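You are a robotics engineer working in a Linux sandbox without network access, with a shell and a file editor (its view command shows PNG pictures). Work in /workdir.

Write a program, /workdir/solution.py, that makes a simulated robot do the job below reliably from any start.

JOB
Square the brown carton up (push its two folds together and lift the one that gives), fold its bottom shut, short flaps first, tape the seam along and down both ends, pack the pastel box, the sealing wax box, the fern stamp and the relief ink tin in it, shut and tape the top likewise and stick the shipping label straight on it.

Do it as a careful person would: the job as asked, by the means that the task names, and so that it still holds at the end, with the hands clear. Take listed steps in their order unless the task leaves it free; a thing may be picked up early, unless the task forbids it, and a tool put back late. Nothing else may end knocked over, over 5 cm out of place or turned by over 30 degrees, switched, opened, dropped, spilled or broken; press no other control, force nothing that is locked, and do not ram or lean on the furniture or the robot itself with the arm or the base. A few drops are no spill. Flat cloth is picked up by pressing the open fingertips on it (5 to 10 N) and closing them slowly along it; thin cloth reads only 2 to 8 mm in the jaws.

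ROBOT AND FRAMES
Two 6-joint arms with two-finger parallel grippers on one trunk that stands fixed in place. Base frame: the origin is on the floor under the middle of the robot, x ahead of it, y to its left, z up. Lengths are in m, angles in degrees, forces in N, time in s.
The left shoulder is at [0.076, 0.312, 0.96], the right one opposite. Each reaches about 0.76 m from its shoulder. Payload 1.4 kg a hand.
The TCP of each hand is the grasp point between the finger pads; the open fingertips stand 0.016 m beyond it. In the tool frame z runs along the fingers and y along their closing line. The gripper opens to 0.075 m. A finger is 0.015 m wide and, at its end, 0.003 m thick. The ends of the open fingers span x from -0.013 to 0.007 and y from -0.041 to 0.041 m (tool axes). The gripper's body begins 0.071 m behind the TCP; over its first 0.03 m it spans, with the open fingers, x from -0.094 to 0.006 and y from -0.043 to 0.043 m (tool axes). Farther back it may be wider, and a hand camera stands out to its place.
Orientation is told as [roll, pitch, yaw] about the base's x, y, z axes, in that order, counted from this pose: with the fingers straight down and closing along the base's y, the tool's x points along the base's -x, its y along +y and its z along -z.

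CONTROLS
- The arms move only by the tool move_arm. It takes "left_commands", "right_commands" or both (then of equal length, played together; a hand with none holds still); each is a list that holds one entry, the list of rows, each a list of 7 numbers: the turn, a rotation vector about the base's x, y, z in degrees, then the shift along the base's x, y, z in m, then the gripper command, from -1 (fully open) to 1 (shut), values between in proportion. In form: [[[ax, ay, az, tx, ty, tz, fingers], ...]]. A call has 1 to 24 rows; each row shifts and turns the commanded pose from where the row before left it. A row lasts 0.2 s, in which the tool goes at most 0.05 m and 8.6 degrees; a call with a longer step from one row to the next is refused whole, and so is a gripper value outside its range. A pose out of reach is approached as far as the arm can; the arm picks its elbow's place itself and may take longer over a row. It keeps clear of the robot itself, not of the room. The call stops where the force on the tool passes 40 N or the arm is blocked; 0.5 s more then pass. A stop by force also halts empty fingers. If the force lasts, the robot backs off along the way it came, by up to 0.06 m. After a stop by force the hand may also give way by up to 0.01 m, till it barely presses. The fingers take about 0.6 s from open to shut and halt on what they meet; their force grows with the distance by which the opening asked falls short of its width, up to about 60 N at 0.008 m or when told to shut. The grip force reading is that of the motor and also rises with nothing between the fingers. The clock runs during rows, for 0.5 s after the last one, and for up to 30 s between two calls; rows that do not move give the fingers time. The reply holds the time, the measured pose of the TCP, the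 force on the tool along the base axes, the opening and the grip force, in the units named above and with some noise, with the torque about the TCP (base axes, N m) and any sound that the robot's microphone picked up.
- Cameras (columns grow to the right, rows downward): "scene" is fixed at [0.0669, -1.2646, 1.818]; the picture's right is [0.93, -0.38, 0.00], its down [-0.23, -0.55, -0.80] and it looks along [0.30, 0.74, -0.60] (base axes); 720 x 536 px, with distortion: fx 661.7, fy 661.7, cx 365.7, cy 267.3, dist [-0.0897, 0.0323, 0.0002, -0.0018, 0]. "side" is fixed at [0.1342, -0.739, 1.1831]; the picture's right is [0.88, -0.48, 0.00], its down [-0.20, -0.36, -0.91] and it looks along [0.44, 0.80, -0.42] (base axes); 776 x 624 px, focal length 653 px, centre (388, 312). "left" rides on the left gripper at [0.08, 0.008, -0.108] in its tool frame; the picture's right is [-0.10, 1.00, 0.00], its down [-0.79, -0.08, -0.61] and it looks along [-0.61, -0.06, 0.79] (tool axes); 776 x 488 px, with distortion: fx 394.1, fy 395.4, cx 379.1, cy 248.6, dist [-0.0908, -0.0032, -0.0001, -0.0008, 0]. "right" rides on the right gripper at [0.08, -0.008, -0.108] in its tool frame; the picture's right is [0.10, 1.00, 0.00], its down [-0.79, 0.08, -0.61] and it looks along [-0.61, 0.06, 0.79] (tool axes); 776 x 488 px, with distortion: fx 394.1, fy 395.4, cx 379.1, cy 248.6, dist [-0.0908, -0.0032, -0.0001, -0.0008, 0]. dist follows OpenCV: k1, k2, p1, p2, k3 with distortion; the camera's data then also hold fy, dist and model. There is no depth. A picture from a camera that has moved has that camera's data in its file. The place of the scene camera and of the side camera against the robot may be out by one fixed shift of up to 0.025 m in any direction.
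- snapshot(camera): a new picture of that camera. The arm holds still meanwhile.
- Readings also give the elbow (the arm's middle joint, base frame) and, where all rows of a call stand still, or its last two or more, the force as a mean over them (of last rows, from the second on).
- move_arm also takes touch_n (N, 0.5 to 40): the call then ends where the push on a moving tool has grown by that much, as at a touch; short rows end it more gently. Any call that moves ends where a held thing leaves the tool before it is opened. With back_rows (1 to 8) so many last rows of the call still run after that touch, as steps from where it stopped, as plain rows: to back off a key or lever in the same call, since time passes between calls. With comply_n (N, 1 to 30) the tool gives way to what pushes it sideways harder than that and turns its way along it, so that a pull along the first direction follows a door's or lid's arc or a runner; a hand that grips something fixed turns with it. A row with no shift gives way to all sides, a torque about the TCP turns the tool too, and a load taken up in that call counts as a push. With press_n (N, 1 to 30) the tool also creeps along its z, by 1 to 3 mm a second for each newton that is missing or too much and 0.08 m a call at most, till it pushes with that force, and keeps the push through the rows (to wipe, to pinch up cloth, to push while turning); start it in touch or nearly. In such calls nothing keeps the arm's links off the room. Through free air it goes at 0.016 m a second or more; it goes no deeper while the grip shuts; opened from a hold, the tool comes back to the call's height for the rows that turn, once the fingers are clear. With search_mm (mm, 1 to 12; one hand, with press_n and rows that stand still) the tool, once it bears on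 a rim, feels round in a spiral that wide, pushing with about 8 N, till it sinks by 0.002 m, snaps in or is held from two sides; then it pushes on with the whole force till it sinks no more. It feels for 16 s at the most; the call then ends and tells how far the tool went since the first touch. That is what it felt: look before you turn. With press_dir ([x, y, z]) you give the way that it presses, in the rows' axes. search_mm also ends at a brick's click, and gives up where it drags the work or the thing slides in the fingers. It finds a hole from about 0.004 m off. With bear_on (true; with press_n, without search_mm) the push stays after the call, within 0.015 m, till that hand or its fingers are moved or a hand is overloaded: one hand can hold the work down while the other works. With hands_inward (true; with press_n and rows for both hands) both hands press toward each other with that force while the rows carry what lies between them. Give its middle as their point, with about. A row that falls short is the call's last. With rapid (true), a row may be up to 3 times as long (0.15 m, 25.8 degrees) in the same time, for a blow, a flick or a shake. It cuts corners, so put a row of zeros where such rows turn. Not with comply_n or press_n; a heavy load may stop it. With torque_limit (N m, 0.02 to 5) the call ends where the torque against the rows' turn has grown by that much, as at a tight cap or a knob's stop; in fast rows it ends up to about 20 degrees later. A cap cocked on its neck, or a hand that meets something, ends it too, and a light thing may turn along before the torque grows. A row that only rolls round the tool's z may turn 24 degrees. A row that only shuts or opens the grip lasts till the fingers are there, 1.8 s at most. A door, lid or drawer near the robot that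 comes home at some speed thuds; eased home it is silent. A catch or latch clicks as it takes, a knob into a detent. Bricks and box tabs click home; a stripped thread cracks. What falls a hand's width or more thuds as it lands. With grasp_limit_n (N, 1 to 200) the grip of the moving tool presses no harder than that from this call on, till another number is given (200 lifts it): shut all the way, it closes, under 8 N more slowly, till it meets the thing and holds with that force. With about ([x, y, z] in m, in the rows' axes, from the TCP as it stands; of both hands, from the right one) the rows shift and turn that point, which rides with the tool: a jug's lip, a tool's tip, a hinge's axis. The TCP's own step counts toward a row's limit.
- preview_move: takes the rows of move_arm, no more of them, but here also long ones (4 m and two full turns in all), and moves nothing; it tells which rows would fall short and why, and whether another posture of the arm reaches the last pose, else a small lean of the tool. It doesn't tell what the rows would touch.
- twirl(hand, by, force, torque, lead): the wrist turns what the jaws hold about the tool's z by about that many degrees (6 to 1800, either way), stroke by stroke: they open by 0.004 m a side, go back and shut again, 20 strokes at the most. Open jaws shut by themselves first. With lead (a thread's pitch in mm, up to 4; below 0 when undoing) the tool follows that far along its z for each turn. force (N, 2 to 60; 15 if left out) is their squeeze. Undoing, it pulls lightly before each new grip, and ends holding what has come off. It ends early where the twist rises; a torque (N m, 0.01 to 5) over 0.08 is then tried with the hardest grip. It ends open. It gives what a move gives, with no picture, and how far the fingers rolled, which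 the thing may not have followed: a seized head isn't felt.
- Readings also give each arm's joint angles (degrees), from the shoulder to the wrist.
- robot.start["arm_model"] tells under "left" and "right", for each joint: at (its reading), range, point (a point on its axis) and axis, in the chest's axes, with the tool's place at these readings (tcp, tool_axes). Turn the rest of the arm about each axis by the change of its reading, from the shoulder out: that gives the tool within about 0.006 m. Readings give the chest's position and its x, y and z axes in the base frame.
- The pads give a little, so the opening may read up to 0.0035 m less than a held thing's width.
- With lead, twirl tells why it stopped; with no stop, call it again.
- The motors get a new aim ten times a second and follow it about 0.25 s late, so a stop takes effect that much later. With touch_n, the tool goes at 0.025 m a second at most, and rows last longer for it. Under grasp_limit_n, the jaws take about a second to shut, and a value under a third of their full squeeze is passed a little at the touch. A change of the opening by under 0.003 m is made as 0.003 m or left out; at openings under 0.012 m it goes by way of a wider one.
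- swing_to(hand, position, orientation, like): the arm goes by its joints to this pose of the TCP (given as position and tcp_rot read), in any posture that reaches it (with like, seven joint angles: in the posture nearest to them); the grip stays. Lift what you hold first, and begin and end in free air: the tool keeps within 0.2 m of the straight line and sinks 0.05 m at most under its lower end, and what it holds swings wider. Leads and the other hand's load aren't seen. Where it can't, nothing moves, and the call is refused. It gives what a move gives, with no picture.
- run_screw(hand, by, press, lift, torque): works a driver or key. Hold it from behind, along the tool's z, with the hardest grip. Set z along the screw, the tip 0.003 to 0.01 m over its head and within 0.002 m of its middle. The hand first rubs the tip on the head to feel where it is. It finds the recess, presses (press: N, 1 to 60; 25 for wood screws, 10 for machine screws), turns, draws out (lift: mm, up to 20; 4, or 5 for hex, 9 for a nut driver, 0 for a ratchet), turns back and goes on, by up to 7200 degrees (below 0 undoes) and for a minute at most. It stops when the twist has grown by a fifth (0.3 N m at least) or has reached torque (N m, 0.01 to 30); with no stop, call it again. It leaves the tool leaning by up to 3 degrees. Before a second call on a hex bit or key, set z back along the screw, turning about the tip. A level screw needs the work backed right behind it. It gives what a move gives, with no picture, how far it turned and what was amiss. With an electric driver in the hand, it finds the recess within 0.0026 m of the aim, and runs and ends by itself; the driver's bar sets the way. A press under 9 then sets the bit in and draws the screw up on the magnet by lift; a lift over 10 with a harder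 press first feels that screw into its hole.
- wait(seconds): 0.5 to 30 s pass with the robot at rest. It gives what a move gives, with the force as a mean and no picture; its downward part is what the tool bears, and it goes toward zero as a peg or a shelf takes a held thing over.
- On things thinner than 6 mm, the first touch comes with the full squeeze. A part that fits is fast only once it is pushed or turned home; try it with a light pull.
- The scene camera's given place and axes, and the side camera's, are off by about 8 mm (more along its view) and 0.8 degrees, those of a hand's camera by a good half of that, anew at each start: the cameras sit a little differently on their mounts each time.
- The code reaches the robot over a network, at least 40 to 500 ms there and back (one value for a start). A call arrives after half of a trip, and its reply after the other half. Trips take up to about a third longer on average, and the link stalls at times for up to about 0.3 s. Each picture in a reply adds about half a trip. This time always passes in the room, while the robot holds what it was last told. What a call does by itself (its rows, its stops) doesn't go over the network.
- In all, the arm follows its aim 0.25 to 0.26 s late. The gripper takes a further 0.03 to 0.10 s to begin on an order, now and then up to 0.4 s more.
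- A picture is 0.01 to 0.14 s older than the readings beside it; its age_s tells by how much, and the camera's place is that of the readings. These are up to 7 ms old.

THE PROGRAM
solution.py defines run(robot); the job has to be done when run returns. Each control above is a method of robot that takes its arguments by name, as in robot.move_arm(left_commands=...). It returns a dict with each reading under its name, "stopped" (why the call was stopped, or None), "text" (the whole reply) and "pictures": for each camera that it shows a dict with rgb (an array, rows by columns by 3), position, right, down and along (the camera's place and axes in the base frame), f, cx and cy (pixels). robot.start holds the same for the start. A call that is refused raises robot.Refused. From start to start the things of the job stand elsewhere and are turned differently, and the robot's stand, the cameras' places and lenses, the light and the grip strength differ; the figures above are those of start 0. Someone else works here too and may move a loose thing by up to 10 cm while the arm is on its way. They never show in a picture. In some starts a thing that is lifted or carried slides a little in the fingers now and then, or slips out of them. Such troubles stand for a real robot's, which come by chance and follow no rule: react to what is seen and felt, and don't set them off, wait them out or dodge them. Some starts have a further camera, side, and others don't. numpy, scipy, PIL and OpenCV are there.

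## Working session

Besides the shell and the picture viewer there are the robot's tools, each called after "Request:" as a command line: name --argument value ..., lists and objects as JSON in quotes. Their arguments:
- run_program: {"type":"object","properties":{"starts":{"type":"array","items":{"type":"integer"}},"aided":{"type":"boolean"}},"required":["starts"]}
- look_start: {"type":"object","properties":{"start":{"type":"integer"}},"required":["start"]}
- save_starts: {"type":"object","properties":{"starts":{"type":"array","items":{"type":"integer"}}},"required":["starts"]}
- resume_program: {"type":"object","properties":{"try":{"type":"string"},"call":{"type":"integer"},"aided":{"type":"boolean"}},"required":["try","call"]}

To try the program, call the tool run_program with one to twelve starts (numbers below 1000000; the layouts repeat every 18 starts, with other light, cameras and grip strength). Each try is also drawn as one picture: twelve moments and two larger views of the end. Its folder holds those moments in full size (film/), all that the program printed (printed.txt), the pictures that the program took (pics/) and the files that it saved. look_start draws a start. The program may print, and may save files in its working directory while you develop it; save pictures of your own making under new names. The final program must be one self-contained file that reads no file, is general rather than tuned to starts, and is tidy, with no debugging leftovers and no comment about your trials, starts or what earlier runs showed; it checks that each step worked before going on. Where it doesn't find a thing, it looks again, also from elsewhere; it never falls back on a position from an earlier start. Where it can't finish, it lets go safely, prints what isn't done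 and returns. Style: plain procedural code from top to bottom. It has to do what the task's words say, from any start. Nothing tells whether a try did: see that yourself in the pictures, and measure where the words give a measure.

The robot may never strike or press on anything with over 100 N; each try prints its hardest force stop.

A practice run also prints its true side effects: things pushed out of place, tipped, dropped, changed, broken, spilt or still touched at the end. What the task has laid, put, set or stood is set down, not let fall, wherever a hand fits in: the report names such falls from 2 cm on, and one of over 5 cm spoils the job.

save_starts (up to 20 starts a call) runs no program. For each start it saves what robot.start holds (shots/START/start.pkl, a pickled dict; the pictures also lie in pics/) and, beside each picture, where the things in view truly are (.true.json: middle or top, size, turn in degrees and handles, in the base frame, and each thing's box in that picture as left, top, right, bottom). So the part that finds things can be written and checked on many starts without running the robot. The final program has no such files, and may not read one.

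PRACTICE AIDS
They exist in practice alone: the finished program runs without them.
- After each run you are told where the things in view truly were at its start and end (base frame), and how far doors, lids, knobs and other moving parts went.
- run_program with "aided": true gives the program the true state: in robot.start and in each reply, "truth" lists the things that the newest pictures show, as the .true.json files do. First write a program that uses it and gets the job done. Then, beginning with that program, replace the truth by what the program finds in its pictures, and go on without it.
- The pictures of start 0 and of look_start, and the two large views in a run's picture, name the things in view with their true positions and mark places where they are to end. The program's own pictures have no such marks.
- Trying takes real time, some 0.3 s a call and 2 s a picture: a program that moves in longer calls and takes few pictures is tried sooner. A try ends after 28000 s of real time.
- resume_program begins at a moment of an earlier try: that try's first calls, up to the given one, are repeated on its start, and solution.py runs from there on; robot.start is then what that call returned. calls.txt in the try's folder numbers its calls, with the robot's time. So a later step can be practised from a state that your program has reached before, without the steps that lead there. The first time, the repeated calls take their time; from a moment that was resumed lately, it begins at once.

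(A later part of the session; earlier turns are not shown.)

View /workdir/view/b.jpg

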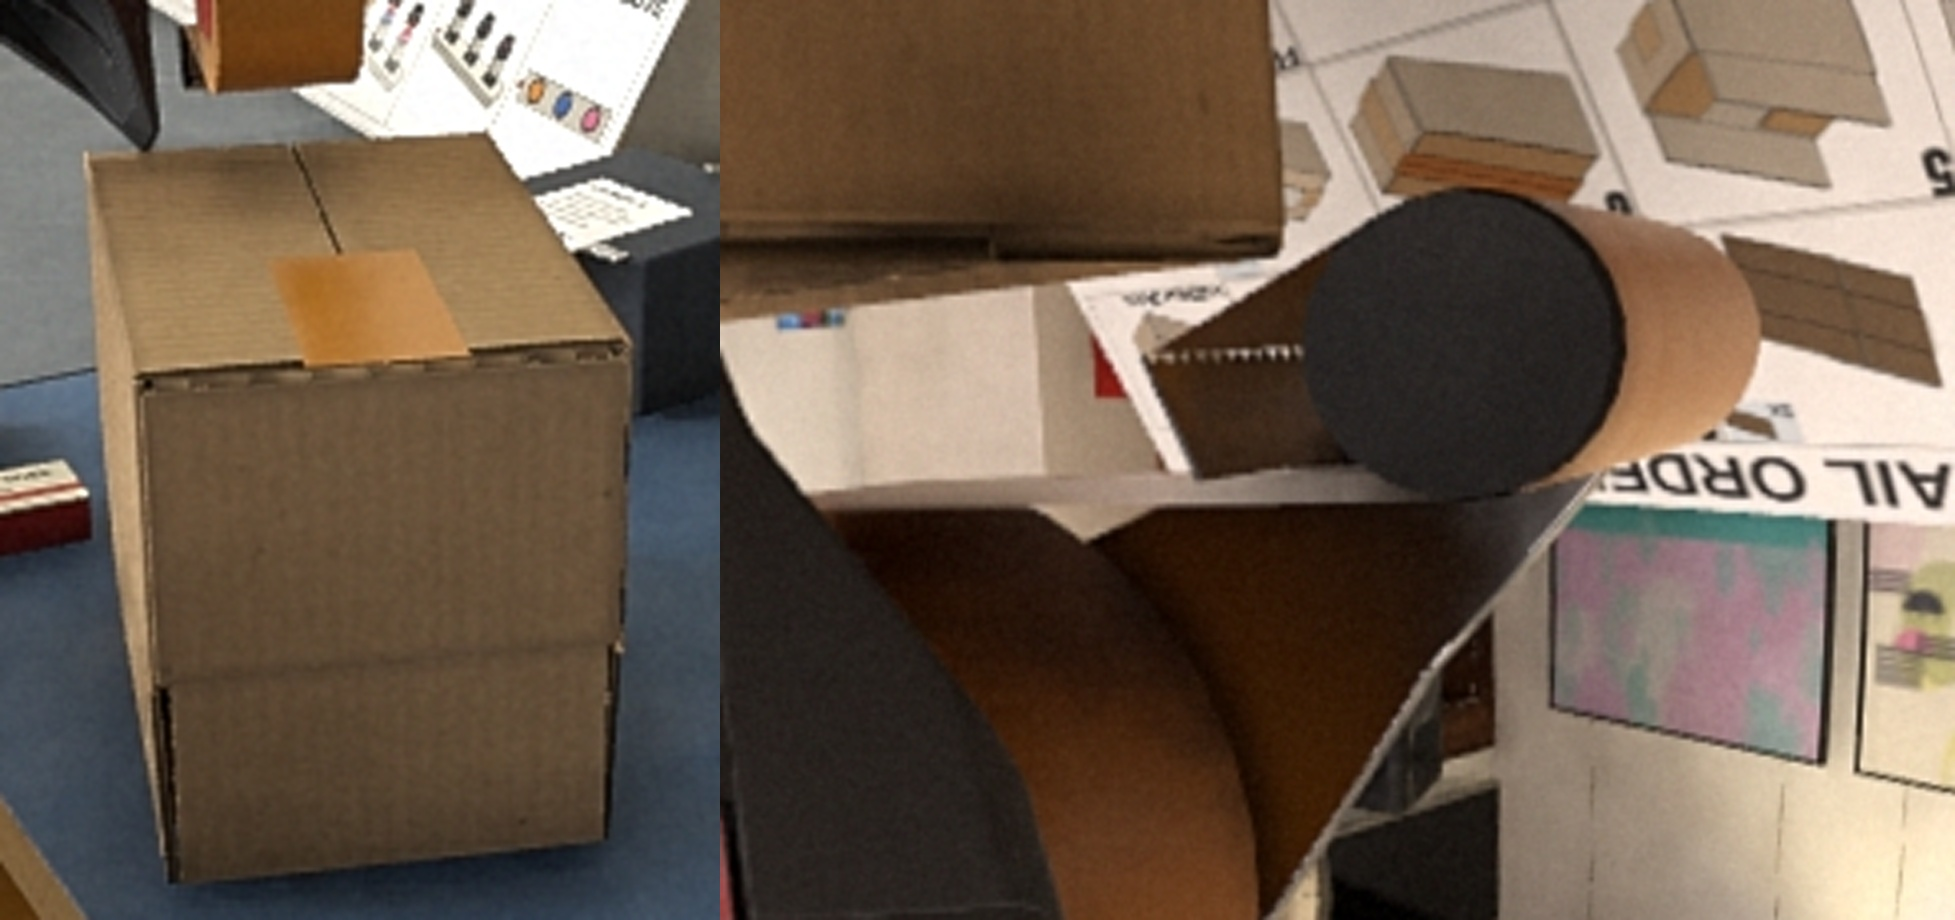

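```bash
cd /workdir && ls && ls dev
```

```text
dev
pics
runs
shots
solution.py
start0
view
cam.py
crop
e1.py
e10.py
e11.py
e12.py
e13.py
e14.py
e15.py
e16.py
e17.py
e18.py
e19.py
e2.py
e20.py
e21.py
e22.py
e23.py
e24.py
e25.py
e3.py
e4.py
e5.py
e6.py
e7.py
e8.py
e9.py
fric.py
hull.py
ikv.py
lg
lg2
lib0.py
lib1.py
m1.py
m2.py
m3.py
m4.py
mock.py
pics
s1.py
sheet.py
truecam.py
truth.py
```

```bash
cd /workdir && cat dev/lib1.py
```

```text
import numpy as np, cv2, copy, pickle, os, sys, time
from scipy.spatial.transform import Rotation as Ro
np.set_printoptions(precision=3, suppress=True, linewidth=170)
X,Y,Z=np.eye(3)
R0 = np.diag([-1., 1., -1.])
STIFF=np.array([80,80,80,10,10,10.]); LAG=np.array([0.25,0.85,0.5,0.62,0.52,0.4])
LOW=np.array([-148,-88,2,-88,2,-118.]); HIGH=np.array([173,118,175,88,178,118.])
def rpy(r): return Ro.from_euler('xyz', r, degrees=True).as_matrix() @ R0
def torpy(R): return Ro.from_matrix(R @ R0).as_euler('xyz', degrees=True)
def rv(v): return cv2.Rodrigues(np.radians(np.asarray(v,float)))[0]
def torv(R): return Ro.from_matrix(R).as_rotvec(degrees=True)
def unit(v): v=np.asarray(v,float); return v/np.linalg.norm(v)
def sind(a): return np.sin(np.radians(a))
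def cosd(a): return np.cos(np.radians(a))
def axes(z, x=None, y=None):
    z=unit(z)
    if x is not None:
        x=unit(np.asarray(x,float)-z*np.dot(x,z)); return np.c_[x,np.cross(z,x),z]
    y=unit(np.asarray(y,float)-z*np.dot(y,z)); return np.c_[np.cross(y,z),y,z]
def ik(hand, p, R):
    s = 1 if hand=='right' else -1
    W = p - 0.1664*R[:,2] - 0.044*R[:,0] - np.array([0.06, -0.3*s, 0.96])
    az = np.arctan2(W[1], W[0])
    e = np.array([np.cos(az), np.sin(az), 0]); n = np.array([-e[1], e[0], 0])
    z = R[:,2]
    sw = np.arcsin(np.clip(z@n,-1,1))
    pitch = np.arctan2(-z[2], z@e)
    u = np.cos(pitch)*e - np.sin(pitch)*Z
    dn = -np.sin(pitch)*e - np.cos(pitch)*Z
    roll = np.arctan2(R[:,1]@-dn, R[:,0]@dn)
    V = W - 0.074*u - 0.02*e
    r, h = V@e, V[2]; d = np.hypot(r,h); a, b = 0.264, np.hypot(.245,.06)
    c = (d*d-a*a-b*b)/(2*a*b)
    el = np.arccos(np.clip(c,-1,1))
    q2 = np.arctan2(r,h) - np.arctan2(b*np.sin(el), a+b*np.cos(el))
    q3 = el + np.arctan2(.06,.245)
    q4 = pitch - q2 - (q3-np.pi/2)
    return np.degrees([s*az, q2, q3, q4, np.pi/2 - s*sw, s*roll])
def chain(hand,q):
    s = 1 if hand=='right' else -1
    p=np.array([0.06,-0.3*s,0.96]); R=np.eye(3); P=[]; A=[]
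    for ax,ang,link in ((s*Z,q[0],[.02,0,0]),(Y,q[1],[0,0,.264]),(Y,q[2]-90,[.245,0,.06]),(Y,q[3],[.074,0,0]),(-s*Z,q[4]-90,[0,0,0]),(s*X,q[5],[.1664,0,-.044])):
        P.append(p); A.append(R@ax); R=R@rv(ax*ang); p=p+R@link
    return p, R@np.array([[0,0,1],[0,1,0],[-1,0,0.]]), np.array(P), np.array(A)
def fk(hand,q): return chain(hand,q)[:2]
def torque(hand,q,F,at):
    p,R,P,A=chain(hand,q); return np.cross(A,p+R@at-P)@F
def margin(q): return min((q-LOW).min(),(HIGH-q).min(),(q[2]-44)*0.7)
class G: pass
g=G()
def log(*a): print(*a,file=g.logf,flush=True)
def begin(robot):
    g.robot=robot; g.r=robot.start; g.cmd={}; g.want={}; g.grip={}; g.load={}; g.trim={}; g.way={}; g.q={}; g.hist=[]; g.seen={}; g.m={}; g.logf=open('log.txt','w'); g.n=0
    g.no=int(os.getcwd().split('start')[-1].split('_')[0])
    for h in ('left','right'):
        g.cmd[h]=meas(h); g.want[h]=(*meas(h),np.zeros(3)); g.grip[h]=max(-1.,1-2*g.r[h+'_grip_width']/0.075); g.load[h]=(0,np.zeros(3),np.zeros(3)); g.trim[h]=np.zeros(6); g.way[h]=np.zeros(6); g.q[h]=joints(h)
    if g.r['t']>0:
        import glob
        for f in sorted(glob.glob(f'/workdir/runs/*_start{g.no}/hist.pkl'),reverse=True):
            try: H=pickle.load(open(f,'rb'))
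            except Exception: continue
            m=[e for e in H if abs(e[0]['t']-g.r['t'])<0.35 and all(np.abs(np.array(e[0][h+'_position'])-g.r[h+'_position']).max()<0.002 for h in g.cmd)]
            if m:
                e=m[0]; g.cmd=dict(e[1]); g.load=dict(e[2])
                if len(e)>3: g.__dict__.update(e[3])
                log('resumed',f,e[0]['t'],g.r['t']); break
        else: log('NO MATCH')
def meas(h): return np.array(g.r[h+'_position']), rpy(g.r[h+'_tcp_rot'])
def joints(h): return np.delete(g.r[h+'_joint angles'],2)
def aim(h,p,R,F):
    q=ik(h,p,R); w,com,tipp=g.load[h]
    g.way[h]=np.clip(g.way[h]+(q-g.q[h])/0.12,-1,1); g.trim[h]*=np.exp(-np.abs(q-g.q[h]).max()/15); g.q[h]=q
    q=q+np.degrees((torque(h,q,w*Z,com)+torque(h,q,F,tipp))/STIFF)+g.trim[h]+LAG*g.way[h]
    if margin(q)<3: g.warn.append((h,np.round(q)))
    return fk(h,q)
def show(h,tag=''):
    p,R=meas(h); c,C,F=g.want[h]
    log(f"{tag} #{g.n} {h[0]} p={p} e={np.round((p-c)*1000)} {np.round(torv(R@C.T),1)} F={np.round(g.r[h+'_wrist_force'])} q={np.round(joints(h))} w={g.r[h+'_grip_width']}"+(f" STOP {g.r['stopped']}" if g.r['stopped'] else ''))
def send(poses,grips,**kw):
    """poses: hand -> list of commanded poses"""
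    n=len(next(iter(poses.values()))); rows={h:[] for h in poses}
    last={h:g.cmd[h] for h in poses}
    for i in range(n):
        D={h:(torv(poses[h][i][1]@last[h][1].T),poses[h][i][0]-last[h][0]) for h in poses}
        k=max(1,*[int(np.ceil(max(np.linalg.norm(d[0])/8.4,np.linalg.norm(d[1])/0.048))) for d in D.values()])
        for h in poses:
            rows[h]+=[[float(x) for x in (*(D[h][0]/k),*(D[h][1]/k),grips[h])]]*k; last[h]=poses[h][i]
    for i in range(0,len(rows[h]),24):
        g.r=g.robot.move_arm(**{h+'_commands':[rows[h][i:i+24]] for h in rows},**kw); g.n+=1
        extra=[l for l in g.r['text'].split('\n') if not l.startswith(('t:','left_','right_','chest','left joints allow','right joints allow'))]
        extra=[l[:150] for l in extra if not l.startswith('stops so far')]
        if extra: log('   TEXT',extra)
        if g.r['stopped']: break
    for h in poses:
        g.grip[h]=grips[h]; g.cmd[h]=meas(h) if g.r['stopped'] else last[h]
    g.hist.append(({k:v for k,v in g.r.items() if k not in('pictures','text')},dict(g.cmd),dict(g.load),copy.deepcopy({k:v for k,v in g.__dict__.items() if k in('want','grip','trim','way','q','n','m','seen','th')})))
    pickle.dump(g.hist,open('hist.pkl','wb'))
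def go(left=None,right=None,step=0.04,turn=7.,pad=0,joint=False,grip={},n=1,**kw):
    """target: (p,R[,F]) or list of them"""
    T={h:(t if isinstance(t,list) else [t]) for h,t in (('left',left),('right',right)) if t is not None}
    for h in grip: T.setdefault(h,[g.want[h]]*max([1]+[len(t) for t in T.values()]))
    poses={h:[] for h in T}; g.warn=[]
    for i in range(len(next(iter(T.values())))):
        E={}; k=n
        for h in T:
            t=T[h][i]; w=g.want[h]
            E[h]=(w[0] if t[0] is None else np.array(t[0],float), w[1] if t[1] is None else t[1], np.array(t[2],float) if len(t)>2 else np.zeros(3))
            k=max(k,int(np.ceil(max(np.linalg.norm(torv(E[h][1]@w[1].T))/turn,np.linalg.norm(E[h][0]-w[0])/step)-1e-6)))
        for h in T:
            w=g.want[h]; e=E[h]; d=torv(e[1]@w[1].T); qa,qb=ik(h,*w[:2]),ik(h,*e[:2])
            for s in np.arange(1,k+1)/k:
                p,R=fk(h,qa+s*(qb-qa)) if joint else (w[0]+s*(e[0]-w[0]),rv(d*s)@w[1])
                poses[h].append(aim(h,p,R,w[2]+s*(e[2]-w[2])))
            g.want[h]=e
    for h in T: poses[h]+=[poses[h][-1]]*pad
    if g.warn:
        w=min(g.warn,key=lambda w:margin(w[1])); log('   WARN',w)
        if margin(w[1])<-3: raise Fail('reach')
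    send(poses,{h:grip.get(h,g.grip[h]) for h in T},**kw)
    log(f"t{g.r['t']:.1f} "+' '.join(brief(h) for h in T))
    if g.r['stopped'] and not kw: raise Fail(g.r['stopped'])
class Fail(Exception): pass
def ints(v): return ','.join(str(int(round(x))) for x in v)
def brief(h):
    p,R=meas(h); c,C,F=g.want[h]; w=g.r[h+'_grip_width']
    return f"{h[0].upper()} {ints(p*1000)} e{ints((p-c)*1000)}/{np.linalg.norm(torv(R@C.T)):.0f} F{ints(force(h))}"+(f' w{w*1000:.1f}' if 0<w<0.07 else '')
def settle(*hands,tol=0.0015,tries=3):
    for _ in range(tries):
        off=[h for h in hands if np.linalg.norm(meas(h)[0]-g.want[h][0])>tol]
        if not off: return
        for h in off:
            e=g.q[h]-ik(h,*meas(h)); same=e*g.way[h]>0; big=np.abs(e)>0.1
            g.trim[h]+=np.where(big,np.where(same,e,0.5*e),0); g.way[h]=np.where(big,np.sign(e),g.way[h])
        go(**{h:g.want[h] for h in off})
def T(name):
    for t in g.r.get('truth',[]): g.seen[t['name']]=t
    return g.seen.get(name)
def angles():
    s=' '.join(sorted(f"{''.join(w[0] for w in t['name'].split()[2:])}={t['now']:.0f}" for t in g.r.get('truth',[]) if 'now' in t))
    c=T('brown carton'); log('      ',s,c['centre'],c['yaw'],c['tilt'])
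def snap(*cams):
    for c in cams:
        s=g.robot.snapshot(camera=c); g.r={**g.r,'truth':s.get('truth',[])}; g.n+=1; T('')
def tip(p,R): return np.array(p)-0.016*R[:,2]
def look(eye,target,off=24,roll=0):
    d=unit(np.array(target,float)-eye); y=unit(np.cross(Z,d)); y=rv(d*roll)@y; z=rv(y*off)@d; R=axes(z,y=y)
    return np.array(eye)-R@[0.08,0,-0.108],R
def best(h,cands,need=12):
    sc=[min(margin(ik(h,*c[:2])),need) for c in cands]; return cands[int(np.argmax(sc))]
from scipy.optimize import least_squares
def parts(th):
    """name -> (wall middle, along, outward) in the carton's frame (origin: middle of the front wall's inner face; x=u, y=v, z=n)"""
    e=np.array([cosd(th),0,sind(th)]); m=np.array([-sind(th),0,cosd(th)])
    return {'front':(0*X,X,-Z),'right':(0.105*X+0.07*e,e,-m),'back':(0.14*e,-X,Z),'left':(-0.105*X+0.07*e,-e,m)}
def state():
    tr=[t for t in g.r.get('truth',[]) if t['name'].startswith('brown carton') and 'centre' in t]
    w=[t['now'] if 'back' not in t['name'] else 180-t['now'] for t in tr if t['name'].endswith('wall')]
    th=np.mean(w) if w else g.th; g.th=th; W=parts(th); L=[]; M=[]; g.fl={}
    for t in tr:
        k=t['name'].split()[2:] or ['front','wall']; c,a,o=W[k[0]]; c=c+0.00175*o
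        if k[1]=='wall':
            L.append(c); M.append(t['centre'])
            if 'axis' in t: L.append(c-0.1*Y); M.append(np.array(t['centre'])+0.1*np.array(t['axis']))
        else:
            s=Y if k[1]=='top' else -Y; p=c+s*(0.0507 if k[0] in('front','back') else 0.0467); g.fl[k[0][0]+k[1][0]]=t['now']
            L+=[p,p+0.0356*(s*cosd(t['now'])-o*sind(t['now']))]; M+=[t['pivot'],t['centre']]
    L=np.array(L); M=np.array(M); R=Ro.align_vectors(M-M.mean(0),L-L.mean(0))[0].as_matrix()
    return M.mean(0)-R@L.mean(0),R,th
def angles():
    o,R,th=state(); log('     ',f'th={th:.0f}',' '.join(f'{k}={a:.0f}' for k,a in sorted(g.fl.items()) if abs(a)>1.5),'c',ints(1000*(o+R@[0.07*cosd(th),0,0.07*sind(th)])),'u',ints(100*R[:,0]),'v',ints(100*R[:,1]))
def carton():
    o,R,th=state(); u=unit(R[:,0]*[1,1,0]); o[2]=0.72
    return o-0.105*u,o+0.105*u,u,np.cross(Z,u)
def hull(w=0,dense=False):
    P=[]; zs=(-0.068,-0.055,-0.04,-0.02,0.016)
    for z in (np.arange(0.016,-0.06,-0.003) if dense else (0.016,0.008,0,-0.01,-0.02,-0.03,-0.04,-0.048,-0.055,-0.068)):
        x0=np.interp(z,zs,(-0.094,-0.094,-0.065,-0.038,-0.008)); t=np.interp(z,zs,(0.027,0.027,0.02,0.011,0.003))
        for s in (-1,1):
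            for x in np.linspace(x0,0.007,2+int(-x0/0.02)): P+=[(x,s*w/2,z),(x,s*(w/2+t*(1 if x>-0.03 else 0.6)),z)]
    if dense: return np.array(P)
    P+=[(x,y,z) for x in (-0.094,-0.06,-0.03,0.006) for y in (-0.043,-0.02,0.02,0.043) for z in (-0.071,-0.101)]
    P+=[(-0.044+0.031*cosd(a),0.031*sind(a),z) for a in range(0,360,45) for z in (-0.125,-0.15,-0.175,-0.2)]
    P+=[(0.085+a,y,-0.113+b) for a,b in ((0.016,0),(-0.016,0),(0,0.016),(0,-0.016)) for y in (-0.03,0,0.03)]+[(x,0,-0.118) for x in (0,0.025,0.05)]
    return np.array(P)
def force(h):
    """force that the hand exerts at its working point, from the joints' give"""
    q=joints(h); w,com,at=g.load[h]; p,R,P,A=chain(h,q); J=np.cross(A,p+R@at-P)
    tau=np.radians(ik(h,*g.cmd[h])-q-LAG*g.way[h]*0.7)*STIFF-torque(h,q,w*Z,com); W=1/(np.radians(LAG)*STIFF)
    return np.linalg.lstsq(J*W[:,None],tau*W,rcond=None)[0]
def sdf(P,c,R,half):
    d=np.abs((P-c)@R)-half; return np.linalg.norm(np.maximum(d,0),axis=-1)+np.minimum(d.max(-1),0)
def panels(o,R,th=90,fl={}):
    out={}
    for k,(c,a,n) in parts(th).items():
        c=c+0.00175*n; L=0.105 if k in('front','back') else 0.07; h=0.0507 if L>0.1 else 0.0467
        out[k]=(o+R@c,R@np.c_[a,Y,n],np.array([L,h,0.00175]))
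        for e,s in (('t',Y),('b',-Y)):
            an=fl.get(k[0]+e,0); r=s*cosd(an)-n*sind(an)
            out[k[0]+e]=(o+R@(c+s*h+0.0356*r),R@np.c_[a,r,np.cross(a,r)],np.array([L-0.0035,0.0356,0.00175]))
    return out
def run(robot):
    begin(robot)
    for h in g.load:
        if not g.load[h][0]: g.load[h]=(0,np.zeros(3),np.array([0,0,0.014]))
    try: main()
    except Fail as e: log('FAIL',e); snap('scene')
```

```bash
cd /workdir && cat dev/m2.py dev/m3.py
```

```text
def arc(B,u,th,r=0.14): return B+r*cosd(th)*u+(0.0035+r*sind(th))*Z
def square():
    A,B,u,v=carton()
    RR=axes(-Z*cosd(30)-u*sind(30)+0.1*v,y=-u)
    RL=axes(-Z*cosd(20)+v*sind(20)+0.15*u,y=v)
    E=A+0.105*u-0.121*v
    pl=tip(E-0.015*v,RL); pr=tip(B+0.16*u-0.09*v,RR)
    go(left=[(pl+0.14*Z,RL),(pl+0.025*Z,RL)],right=[(pr+0.14*Z,RR),(pr+0.025*Z,RR)],grip={'left':1,'right':1})
    go(left=(pl-0.002*Z,RL),right=(pr-0.003*Z,RR),step=0.006)
    dl=meas('left')[0][2]-pl[2]; dr=meas('right')[0][2]-pr[2]; pl=pl+dl*Z; log(dl,dr)
    go(left=(pl+0.006*Z,RL),right=(pr+(dr+0.02)*Z,RR)); settle('left')
    for d in (0.006,0.012,0.018,0.025):
        go(left=(pl+0.006*Z+d*v,RL),step=0.003); settle('left')
    go(left=(pl-0.002*Z+0.027*v,RL),step=0.002); angles(); log('height',meas('left')[0][2]-pl[2])
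    pl=meas('left')[0]
    go(left=(pl-0.006*Z,RL,-10*Z),n=5)
    A,B,u,v=carton(); B=B-0.104*v+dr*Z
    go(right=(tip(B+0.15*u+0.002*Z,RR),RR),step=0.006); settle('right')
    go(right=(tip(B+0.13*u+0.001*Z,RR),RR),step=0.004)
    go(right=(tip(B+0.13*u+0.001*Z,RR),RR,-3*u),n=4)
    E=pl+0.016*RL[:,2]; R1=RL; R2=RR
    def C(th):
        R=rv(-u*np.clip(th-60,0,40)*0.4)@R2; return tip(arc(B,u,th,0.135)-np.interp(th,(120,150),(0.008,-0.002))*Z,R),R
    for ths in ((6,),(14,24),(40,60,80),(95,110,125)):
        RL=rv(u*min(16,ths[0]*0.7))@R1; pl=tip(E,RL)
        go(right=[(*C(th),-(3 if th<30 else 1)*u) for th in ths],left=[(pl-0.006*Z,RL,-10*Z)]*len(ths),step=0.008); angles()
    go(left=[(pl+0.005*Z-0.005*v,RL),(pl+0.04*Z-0.07*v-0.05*u,RL)],step=0.02); angles()
    for th in (140,152):
        go(right=(*C(th),-2*Z),step=0.008); angles()
    go(right=[C(th) for th in (135,120,105,90,75)],step=0.015); angles()
    go(right=(g.want['right'][0]+0.04*Z,g.want['right'][1]),step=0.02); angles()
def box():
    o,R,th=state(); return o+R@[0.07*cosd(th),0,0.07*sind(th)],R,th
def both(f): return dict(left=f(1),right=f(-1))
def standup(c1,psi1):
    o,R,th=state(); c=box()[0]; u=unit(R[:,0]*[1,1,0]); psi0=np.degrees(np.arctan2(u[0],-u[1]))
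    def at(k,lift=0,back=0):
        u=rv(Z*(psi0+(psi1-psi0)*min(1,1.5*k)))@-Y; R=rv(-u*90*k)@np.c_[u,np.cross(Z,u),Z]
        m=c+(c1-c)*k; m[2]=0.72+0.122*sind(90*k)+0.0735*cosd(90*k)+lift
        slack=s0*max(0,1-k*4)-s1*max(0,k*4-3); Rt=rv(-X*slack)@axes(Y*cosd(a)+X*sind(a),y=Z)
        return m+R@(np.array([0.07*cosd(th)+x,-0.122+0.016,0.0718])-back*(Y+0.7*X)),R@Rt
    C=[]
    for a in (20,30,40,50,60,68):
      for x in (-0.04,-0.02,0.0):
        for s0 in (0,6,12,18):
          for s1 in (0,6,12):
            C.append((min(8,*[margin(ik('left',*p)) for p in (at(0,0,0.055),at(0),at(0.5,0.012),at(0.75,0.012),at(1,0.012),at(1,0,0.05))])-0.2*(s0+s1)-abs(a-40)*0.02,a,x,s0,s1))
    log(max(C)); _,a,x,s0,s1=max(C)
    go(right=(np.array([0.34,-0.34,0.98]),rpy([0,-20,0])),grip={'right':1},joint=True)
    go(left=at(0,0,0.055),grip={'left':-0.3},joint=True); settle('left',tol=0.003)
    go(left=at(0),step=0.015); angles()
    go(grip={'left':1},n=4); angles()
    if g.r['left_grip_width']<0.0003: log('empty?')
    for ks in ((0.1,0.2,0.33),(0.5,0.66),(0.8,0.9,1)):
        go(left=[at(k,0.012) for k in ks],step=0.025,turn=6); angles()
    go(left=at(1,-0.002),step=0.005); angles()
    go(grip={'left':-0.3},n=4); angles()
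    go(left=at(1,0,0.05)); angles()
def upright():
    c,R,th=box(); up=R[:,1]*np.sign(R[2,1]); a=unit(-R[:,0]*[1,1,0]); a=a*np.sign(a[1])
    return c,a,np.cross(a,Z),th
def fit(h,f,cands,obst,w=0,need=0.012):
    """f(*cand) -> list of poses; best candidate by reach and clearance"""
    H=hull(w); H=H[H[:,2]<-0.015]; out=[]
    for c in cands:
        ps=f(*c); m=min(margin(ik(h,*p[:2])) for p in ps)
        if m<0: out.append((m-100,m,0,c)); continue
        cl=min(sdf(p[0]+H@p[1].T,*b).min() for p,B in zip(ps,obst if isinstance(obst[0],list) else [obst]*len(ps)) for b in B)
        out.append((min(m,10)+min(cl,need)*1000+0.01*m+10*cl,m,cl,c))
    o=max(out); log('  fit',h,f'{o[1]:.0f} {o[2]*1000:.0f}',o[3]); return o[3]
def leaning(az,lean,roll):
    """tool pointing toward azimuth az, lean from the vertical; roll 0: camera underneath"""
    return rv(Z*az)@rv(-Y*lean)@R0@rv(-Z*roll)
import itertools
from scipy.spatial import cKDTree
def fold(kind,angs,M,end='b',shorts=80,far='right',dry=None):
    c,a,f,th=upright() if dry is None else dry; Rc=np.c_[-a,-Z if end=='b' else Z,f if end=='b' else -f]; o=c-0.07*Rc[:,2]; P={}
    w=0.045 if kind=='short' else 0; DENSE=hull(w,True)-[0,0,0.016]; psi=np.degrees(np.arctan2(f[1],f[0]))
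    out={1:a,-1:-a} if kind=='short' else {1:-f,-1:f} if far=='right' else {1:f,-1:-f}
    half,hc=(0.1068,0.0467) if kind=='short' else (0.0718,0.0507); rad=0.053
    def push(s,ang,gap=0,up=0,F=0):
        r=Z*cosd(ang)-out[s]*sind(ang); n=out[s]*cosd(ang)+Z*sind(ang); az,l0,l1,roll=P[s]; R=leaning(az+psi,np.interp(ang,(45,140),(l0,l1)),roll)
        d=DENSE@R.T; off=0.00175-(d[(d@r<0.0712-rad)&(d@r>-rad)]@n).min()
        return tip(c+hc*Z+half*out[s]+rad*r+(off+gap)*n+up*Z,R),R,-F*n
    top=max(angs); probe=(0,45,90,top)
    for s,h in ((1,'left'),(-1,'right')):
        def F(*k):
            P[s]=k; return [push(s,0,0.02,0.02)]+[push(s,an) for an in probe]
        def B(an):
            fl=dict(l=an,r=an) if kind=='short' else dict(l=shorts,r=shorts,f=an,b=an)
            return [b for k,b in panels(o,Rc,90,{k+end:v for k,v in fl.items()}).items() if k[0] not in 'lr' or len(k)>2 or kind=='long']+[(c+0.1*Z-s*0.11*a,np.c_[a,f,Z],np.array([0.1,0.2,0.3]))]
        if kind=='short': C=[(-s*90,l,m,0) for l in (35,45,55) for m in (25,30,35,40)]
        else: C=[(-s*az,l,l,r) for az in ((50,60,70) if out[s]@f<0 else (80,90,100)) for l in (40,50,60) for r in range(-90,91,30)]
        P[s]=fit(h,F,C,[B(an) for an in (0,)+probe],w)
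    if dry: return
    go(**both(lambda s:[push(s,0,0.02,0.03),push(s,0,0.012)]),grip={'left':1-w/0.0375,'right':1-w/0.0375},joint=True); settle('left','right',tol=0.003); angles()
    last=0
    for an,m in zip(angs,M):
        k=max(1,int(abs(an-last)/10))
        go(**both(lambda s:[push(s,x,F=m*min(1,x/20)/rad) for x in np.linspace(last,an,k+1)[1:]]),step=0.008,n=2); angles(); last=an
        if abs(g.th-90)>25: raise Fail('sheared')
        if an==top: snap('side')
    go(**both(lambda s:push(s,last,0.01,0.03)),step=0.02); angles()
    go(**both(lambda s:push(s,45,0.02,0.05)),step=0.02)
def main():
    square()
    standup(np.array([0.458,-0.05,0]),-3)
    fold('short',(10,20,40,60,80,100,120,100,80,55,90,120,120,120,120,120,100,80,55,100,140,115,90,70),(.4,.45,.45,.45,.45,.45,.45,.25,.1,0,.3,.45,.45,.45,.45,.45,.25,.1,0,.3,.45,.25,.1,0))
    fold('long',(10,20,40,60,80,90,100,80,60,45),(.4,.45,.5,.5,.5,.5,.5,.25,.1,0))
    snap('scene')
SIDE={'left':1,'right':-1}
def grips(w): return {'left':1-w/0.0375,'right':1-w/0.0375}
def swing(hinge,out,pose,width,goal,rad=0.056,bias=lambda s,an:0,ahead=11):
    """both hands push a flap each with the pad of the outer finger; hinge(s), out(s,angle), pose(s,angle)"""
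    def local(s,R,w): return np.array([0.004,np.sign(R[:,1]@out(s,0))*w/2,0.016])
    def at(s,an,w,gap=0,up=0,F=0):
        o=out(s,an); r=Z*cosd(an)-o*sind(an); n=o*cosd(an)+Z*sind(an); R=pose(s,an)
        gap+=0.02*max(0,R[:,2]@n)
        return hinge(s)+rad*r+(0.00175+gap)*n+up*Z-R@local(s,R,w),R,-F*(n+bias(s,an))
    w=width(0)
    go(**both(lambda s:[at(s,0,w,0.012,0.05)]),grip=grips(w),joint=True); settle('left','right',tol=0.003)
    go(**both(lambda s:at(s,0,w,0.012)),step=0.01); settle('left','right',tol=0.003); angles()
    go(**both(lambda s:at(s,5,w,F=3)),step=0.006); angles()
    last={1:0,-1:0}
    for i in range(18):
        A={}; F={}
        for h,s in SIDE.items():
            p,R=meas(h); d=p+R@local(s,R,g.r[h+'_grip_width'])-hinge(s); o=out(s,30)
            A[s]=np.degrees(np.arctan2(-d@o,d[2]))+2; F[s]=np.clip(-force(h)@(o*cosd(A[s])+Z*sind(A[s])),2,12)
        log('      est',ints(A.values()),ints(F.values()))
        if min(A.values())>goal-7: break
        step=ahead*(1 if min(A.values())<40 else 1.6)
        B={s:min(goal,A[s]+step,min(A.values())+step+8) for s in A}; w=width(min(A.values()))
        go(**both(lambda s:at(s,B[s],w,F=F[s]*np.interp(A[s]-last[s],(3,step),(1.15,0.9)))),step=0.008,n=2,grip=grips(w)); angles(); last=A
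        if abs(g.th-90)>25: raise Fail('sheared')
    else: raise Fail('flap stuck')
    return at
def shortfold():
    c,a,f,th=upright(); o,Rc,th=state(); e=unit(Rc@parts(th)['right'][1]*[1,1,0]); e*=np.sign(e@f); m=np.cross(Z,e)
    out=lambda s,an:s*unit(a+(m-a)*np.clip(1-an/40,0,1))
    def pose(s,an):
        mm=s*out(s,an); ee=np.cross(mm,Z); lean=np.interp(an,(20,90),(42,28))
        return rv(-s*Z*np.interp(an,(60,115),(0,50)))@rv(-s*ee*np.interp(an,(0,60,115),(8,16,4)))@axes(-Z*cosd(lean)+ee*sind(lean),y=mm)
    at=swing(lambda s:c+0.0467*Z+s*0.1068*a+0.012*e,out,pose,lambda an:np.interp(an,(45,65,95),(0.05,0.04,0)),141)
    g.r=g.robot.wait(seconds=20); angles()
    go(**both(lambda s:at(s,110,0,up=0.045)),step=0.02); angles()
    go(**both(lambda s:(g.want["left" if s>0 else "right"][0]+0.07*Z+s*0.02*a,leaning(-s*60,50,0)))); angles()
def longfold():
    c,a,f,th=upright(); lean=52; off=0.014
    def pose(s,an): return rv(-s*a*np.interp(an,(0,50,90),(8,20,12) if s>0 else (-28,-5,0)))@axes(-Z*cosd(lean)-s*a*sind(lean),x=s*a-Z*5)
    swing(lambda s:c+0.0507*Z-s*0.0718*f+s*off*a,lambda s,an:-s*f,pose,lambda an:np.interp(an,(10,40,60),(0.045,0.032,0.02)),86,0.054,lambda s,an:s*a*0.2*cosd(an))
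    def hold(s,x,F=0,up=0):
        c,a,f,th=upright(); R=rv(Z*(30 if s>0 else 0))@axes(-Z*cosd(lean)-s*a*sind(lean),x=s*a-Z*5); return c+(0.0525+up)*Z+x*a-R@[0.007,0,0.016],R,-F*Z
    go(**both(lambda s:hold(s,s*off,6)),n=4,grip=grips(0.044)); angles(); snap('side')
    go(left=[hold(1,off,0,0.015),hold(1,0.075,0,0.015),hold(1,0.075,8)],right=[hold(-1,-off,10)]*3,n=2); angles()
    go(right=[hold(-1,-off,0,0.01),hold(-1,-0.1,0,0.1)],n=2); angles(); snap('side')
```

```bash
cd /workdir && cat dev/m4.py; echo ------; cat dev/e25.py; echo -----; cat dev/e24.py; echo; cat dev/lg dev/pics dev/crop
```

```text
def gunlying():
    c=T('red tape gun'); gx=rv(Z*c['yaw'])@X; H=np.array(c['handles'][0]); log('gun',c)
    return H-0.06*gx,np.c_[gx,np.cross(Z,gx),Z]
NOLOAD=(0,np.zeros(3),np.array([0,0,0.014]))
ROLLER=np.array([0.295,-0.032,0]); HUB=np.array([0.19,0.025,0])
def grasp(o,M,al,flip,hx):
    Rg=axes(X*cosd(al)-Z*sind(al),y=flip*Y); pg=np.array([hx,0,-0.004]); p=o+M@pg; R=M@Rg
    go(right=(p+0.07*Z,R),grip={'right':-0.6},joint=True); settle('right',tol=0.003)
    go(right=(p,R),step=0.015); settle('right',tol=0.002)
    go(grip={'right':1},n=5)
    g.m['gun']=(pg,Rg); g.load['right']=(4.5,Rg.T@([0.175,0.015,0]-pg),Rg.T@(ROLLER-pg))
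def held(o,M): pg,Rg=g.m['gun']; return o+M@pg,M@Rg
def release():
    g.load['right']=NOLOAD; go(right=g.want['right'],n=3); go(grip={'right':-0.6},n=4); go(right=(g.want['right'][0]+0.08*Z,None),step=0.02)
def lookgun():
    go(right=([0.45,-0.43,0.86],rv(-35*Z)@rpy([0,-5,0])),grip={'right':-0.6},joint=True); snap('right'); log([t['name'] for t in g.r['truth']])
def takegun():
    lookgun()
    o,M=gunlying(); grasp(o,M,55,1,0.08)
    M1=rv(Z*52); o1=o+M@HUB-M1@HUB-0.07*X
    go(right=[held(o+0.02*Z,M),held(o1+0.02*Z,M1),held(o1,M1)],step=0.015,turn=5); release(); lookgun()
    o,M=gunlying(); grasp(o,M,70,-1,0.10)
    go(right=held(o+0.12*Z,M),step=0.02)
def gunpose(P,a,phi,F=(0,0,0)):
    gx=a*cosd(phi)-Z*sind(phi); gy=-a*sind(phi)-Z*cosd(phi); M=np.c_[gx,gy,np.cross(gx,gy)]
    return (*held(P-M@ROLLER,M),np.array(F,float))
def hold(s,x,F=0,up=0):
    c,a,f,th=upright(); R=rv(Z*(30 if s>0 else 0))@axes(-Z*cosd(52)-s*a*sind(52),x=s*a-Z*5); return c+(0.0525+up)*Z+x*a-R@[0.007,0,0.016],R,-F*Z
def rol():
    c,a,f,th=upright(); p,R=meas('right'); d=p+R@g.load['right'][2]-c; log('      roller',ints(1000*np.array([d@a,d@f,d[2]])),'F',ints(np.array([a,f,Z])@force('right')),[t for t in g.r.get('truth',[]) if 'tape' in t['name'] and 'gun' not in t['name']]); angles()
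def trueroller():
    t=[t for t in g.r.get('truth',[]) if t['name']=='red tape gun']
    if not t or 'handles' not in t[0]: return None
    c,a,f,th=upright(); H=np.array(t[0]['handles'][0]); d=unit(np.array(t[0]['centre'])-H); n=unit(np.cross(d,np.cross(-f,d)))
    gx=rv(-n*10.5)@d; P=H+0.235*gx-0.032*np.cross(n,gx)-c
    return ints(1000*np.array([P@a,P@f,P[2]])),round(np.degrees(np.arctan2(-gx[2],gx@a)))
def rol():
    c,a,f,th=upright(); p,R=meas('right'); d=p+R@g.load['right'][2]-c; log('      roller',ints(1000*np.array([d@a,d@f,d[2]])),trueroller(),'F',ints(np.array([a,f,Z])@force('right')),[t for t in g.r.get('truth',[]) if 'tape' in t['name'] and 'gun' not in t['name']] or ''); angles()
def rollerat():
    p,R=meas('right'); return p+R@g.load['right'][2]
def roll(P,a,phi,n=0*Z,N=0,step=0.006,**kw):
    b=g.m.setdefault('bias',np.zeros(3)); go(right=gunpose(P+b,a,phi,N*n),step=step,**kw)
    e=P-rollerat(); e-=n*(e@n); g.m['bias']=b+0.6*e; rol()
def corner(x,y,F=0,up=0):
    c,a,f,th=upright(); R=leaning(np.degrees(np.arctan2(f[1],f[0]))-50,55,0); return c+(0.0525+up)*Z+x*a+y*f-R@[0.007,0,0.016],R,-F*Z
------
def main():
    c,a,f,th=upright(); snap('scene')
    roll(c-0.118*a,a,55,a,2,0.004)
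    for z in (0.02,0.04): roll(c-0.118*a+z*Z,a,55,a,2)
    roll(c-0.119*a+0.055*Z,a,58)
    roll(c-0.115*a+0.070*Z,a,62)
    roll(c-0.095*a+0.072*Z,a,65)
    roll(c-0.09*a+0.065*Z,a,65,-Z,2)
    for x in (-0.07,-0.05): roll(c+x*a+0.065*Z,a,65,-Z,4)
    snap('left')
    go(left=[hold(1,0,0,0.005),hold(1,0.03,0,0.02)]); angles()
    go(left=corner(0.09,-0.056,0,0.02),grip={'left':1}); go(left=corner(0.09,-0.056,8),n=3); angles(); snap('left')
    for x in (-0.02,0.01,0.04,0.07,0.09): roll(c+x*a+0.065*Z,a,65,-Z,3.5)
    roll(c+0.105*a+0.066*Z,a,65); snap('side','scene')
    for x in (0.125,0.15,0.17): roll(c+x*a+0.065*Z,a,65)
    snap('side','left','scene')
    for phi in (55,45,35): roll(c+0.172*a+0.065*Z,a,phi)
    roll(c+0.19*a+0.075*Z,a,35)
    snap('side','left','scene')
-----
def main():
    c,a,f,th=upright()
    go(right=gunpose(c-0.16*a+0.02*Z,a,65),step=0.01,n=5); rol()
    go(right=gunpose(c-0.22*a+0.02*Z+0.13*f,a,50),step=0.02); snap('side','scene')

#!/bin/bash
# one line per move, without positions unless $2 is given
r=${1:-$(ls -d /workdir/runs/* | tail -1)}; [ "$r" = . ] && r=$(ls -d /workdir/runs/* | tail -1); echo $r
if [ -z "$2" ]; then P='s/([LR]) [-0-9,]+ /\1 /g'; else P=''; fi
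sed -E "s/np.float64//g; s/ v [-0-9,]+//; s/ w[0-9.]+//g; $P" $r/log.txt | awk '/^t[0-9]/{printf "\n%s",$0;next}{sub(/^ +/," ");printf "%s",$0}'; echo
#!/bin/bash
# dev/pics [run] [scale] [cols]: contact sheet of the program's pictures (without the start ones)
r=${1:-$(ls -d /workdir/runs/* | tail -1)}
python3 /workdir/dev/sheet.py $(ls $r/pics/*.png | grep -v /000_ | tail -${4:-16}) -c ${3:-4} -s ${2:-0.55} -o /workdir/view/b.jpg
#!/usr/bin/env python3
# dev/crop camera x0 y0 x1 y1 scale [cols] [run]: crops of the latest run's pictures of that camera
import sys,glob,cv2,numpy as np
cam=sys.argv[1]; x0,y0,x1,y1=map(int,sys.argv[2:6]); s=float(sys.argv[6]); cols=int(sys.argv[7]) if len(sys.argv)>7 else 4
r=sys.argv[8] if len(sys.argv)>8 else sorted(glob.glob('/workdir/runs/*'))[-1]
F=[f for f in sorted(glob.glob(f'{r}/pics/*_{cam}.png')) if '/000_' not in f]; I=[]
for f in F:
    a=cv2.resize(cv2.imread(f)[y0:y1,x0:x1],None,fx=s,fy=s,interpolation=cv2.INTER_CUBIC); cv2.putText(a,f.split('/')[-1][:3],(3,14),0,0.5,(0,255,255),1); I.append(a)
cols=min(cols,len(I)); I+=[I[0]*0]*(-len(I)%cols)
cv2.imwrite('/workdir/view/b.jpg',np.vstack([np.hstack(I[i:i+cols]) for i in range(0,len(I),cols)]))
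```

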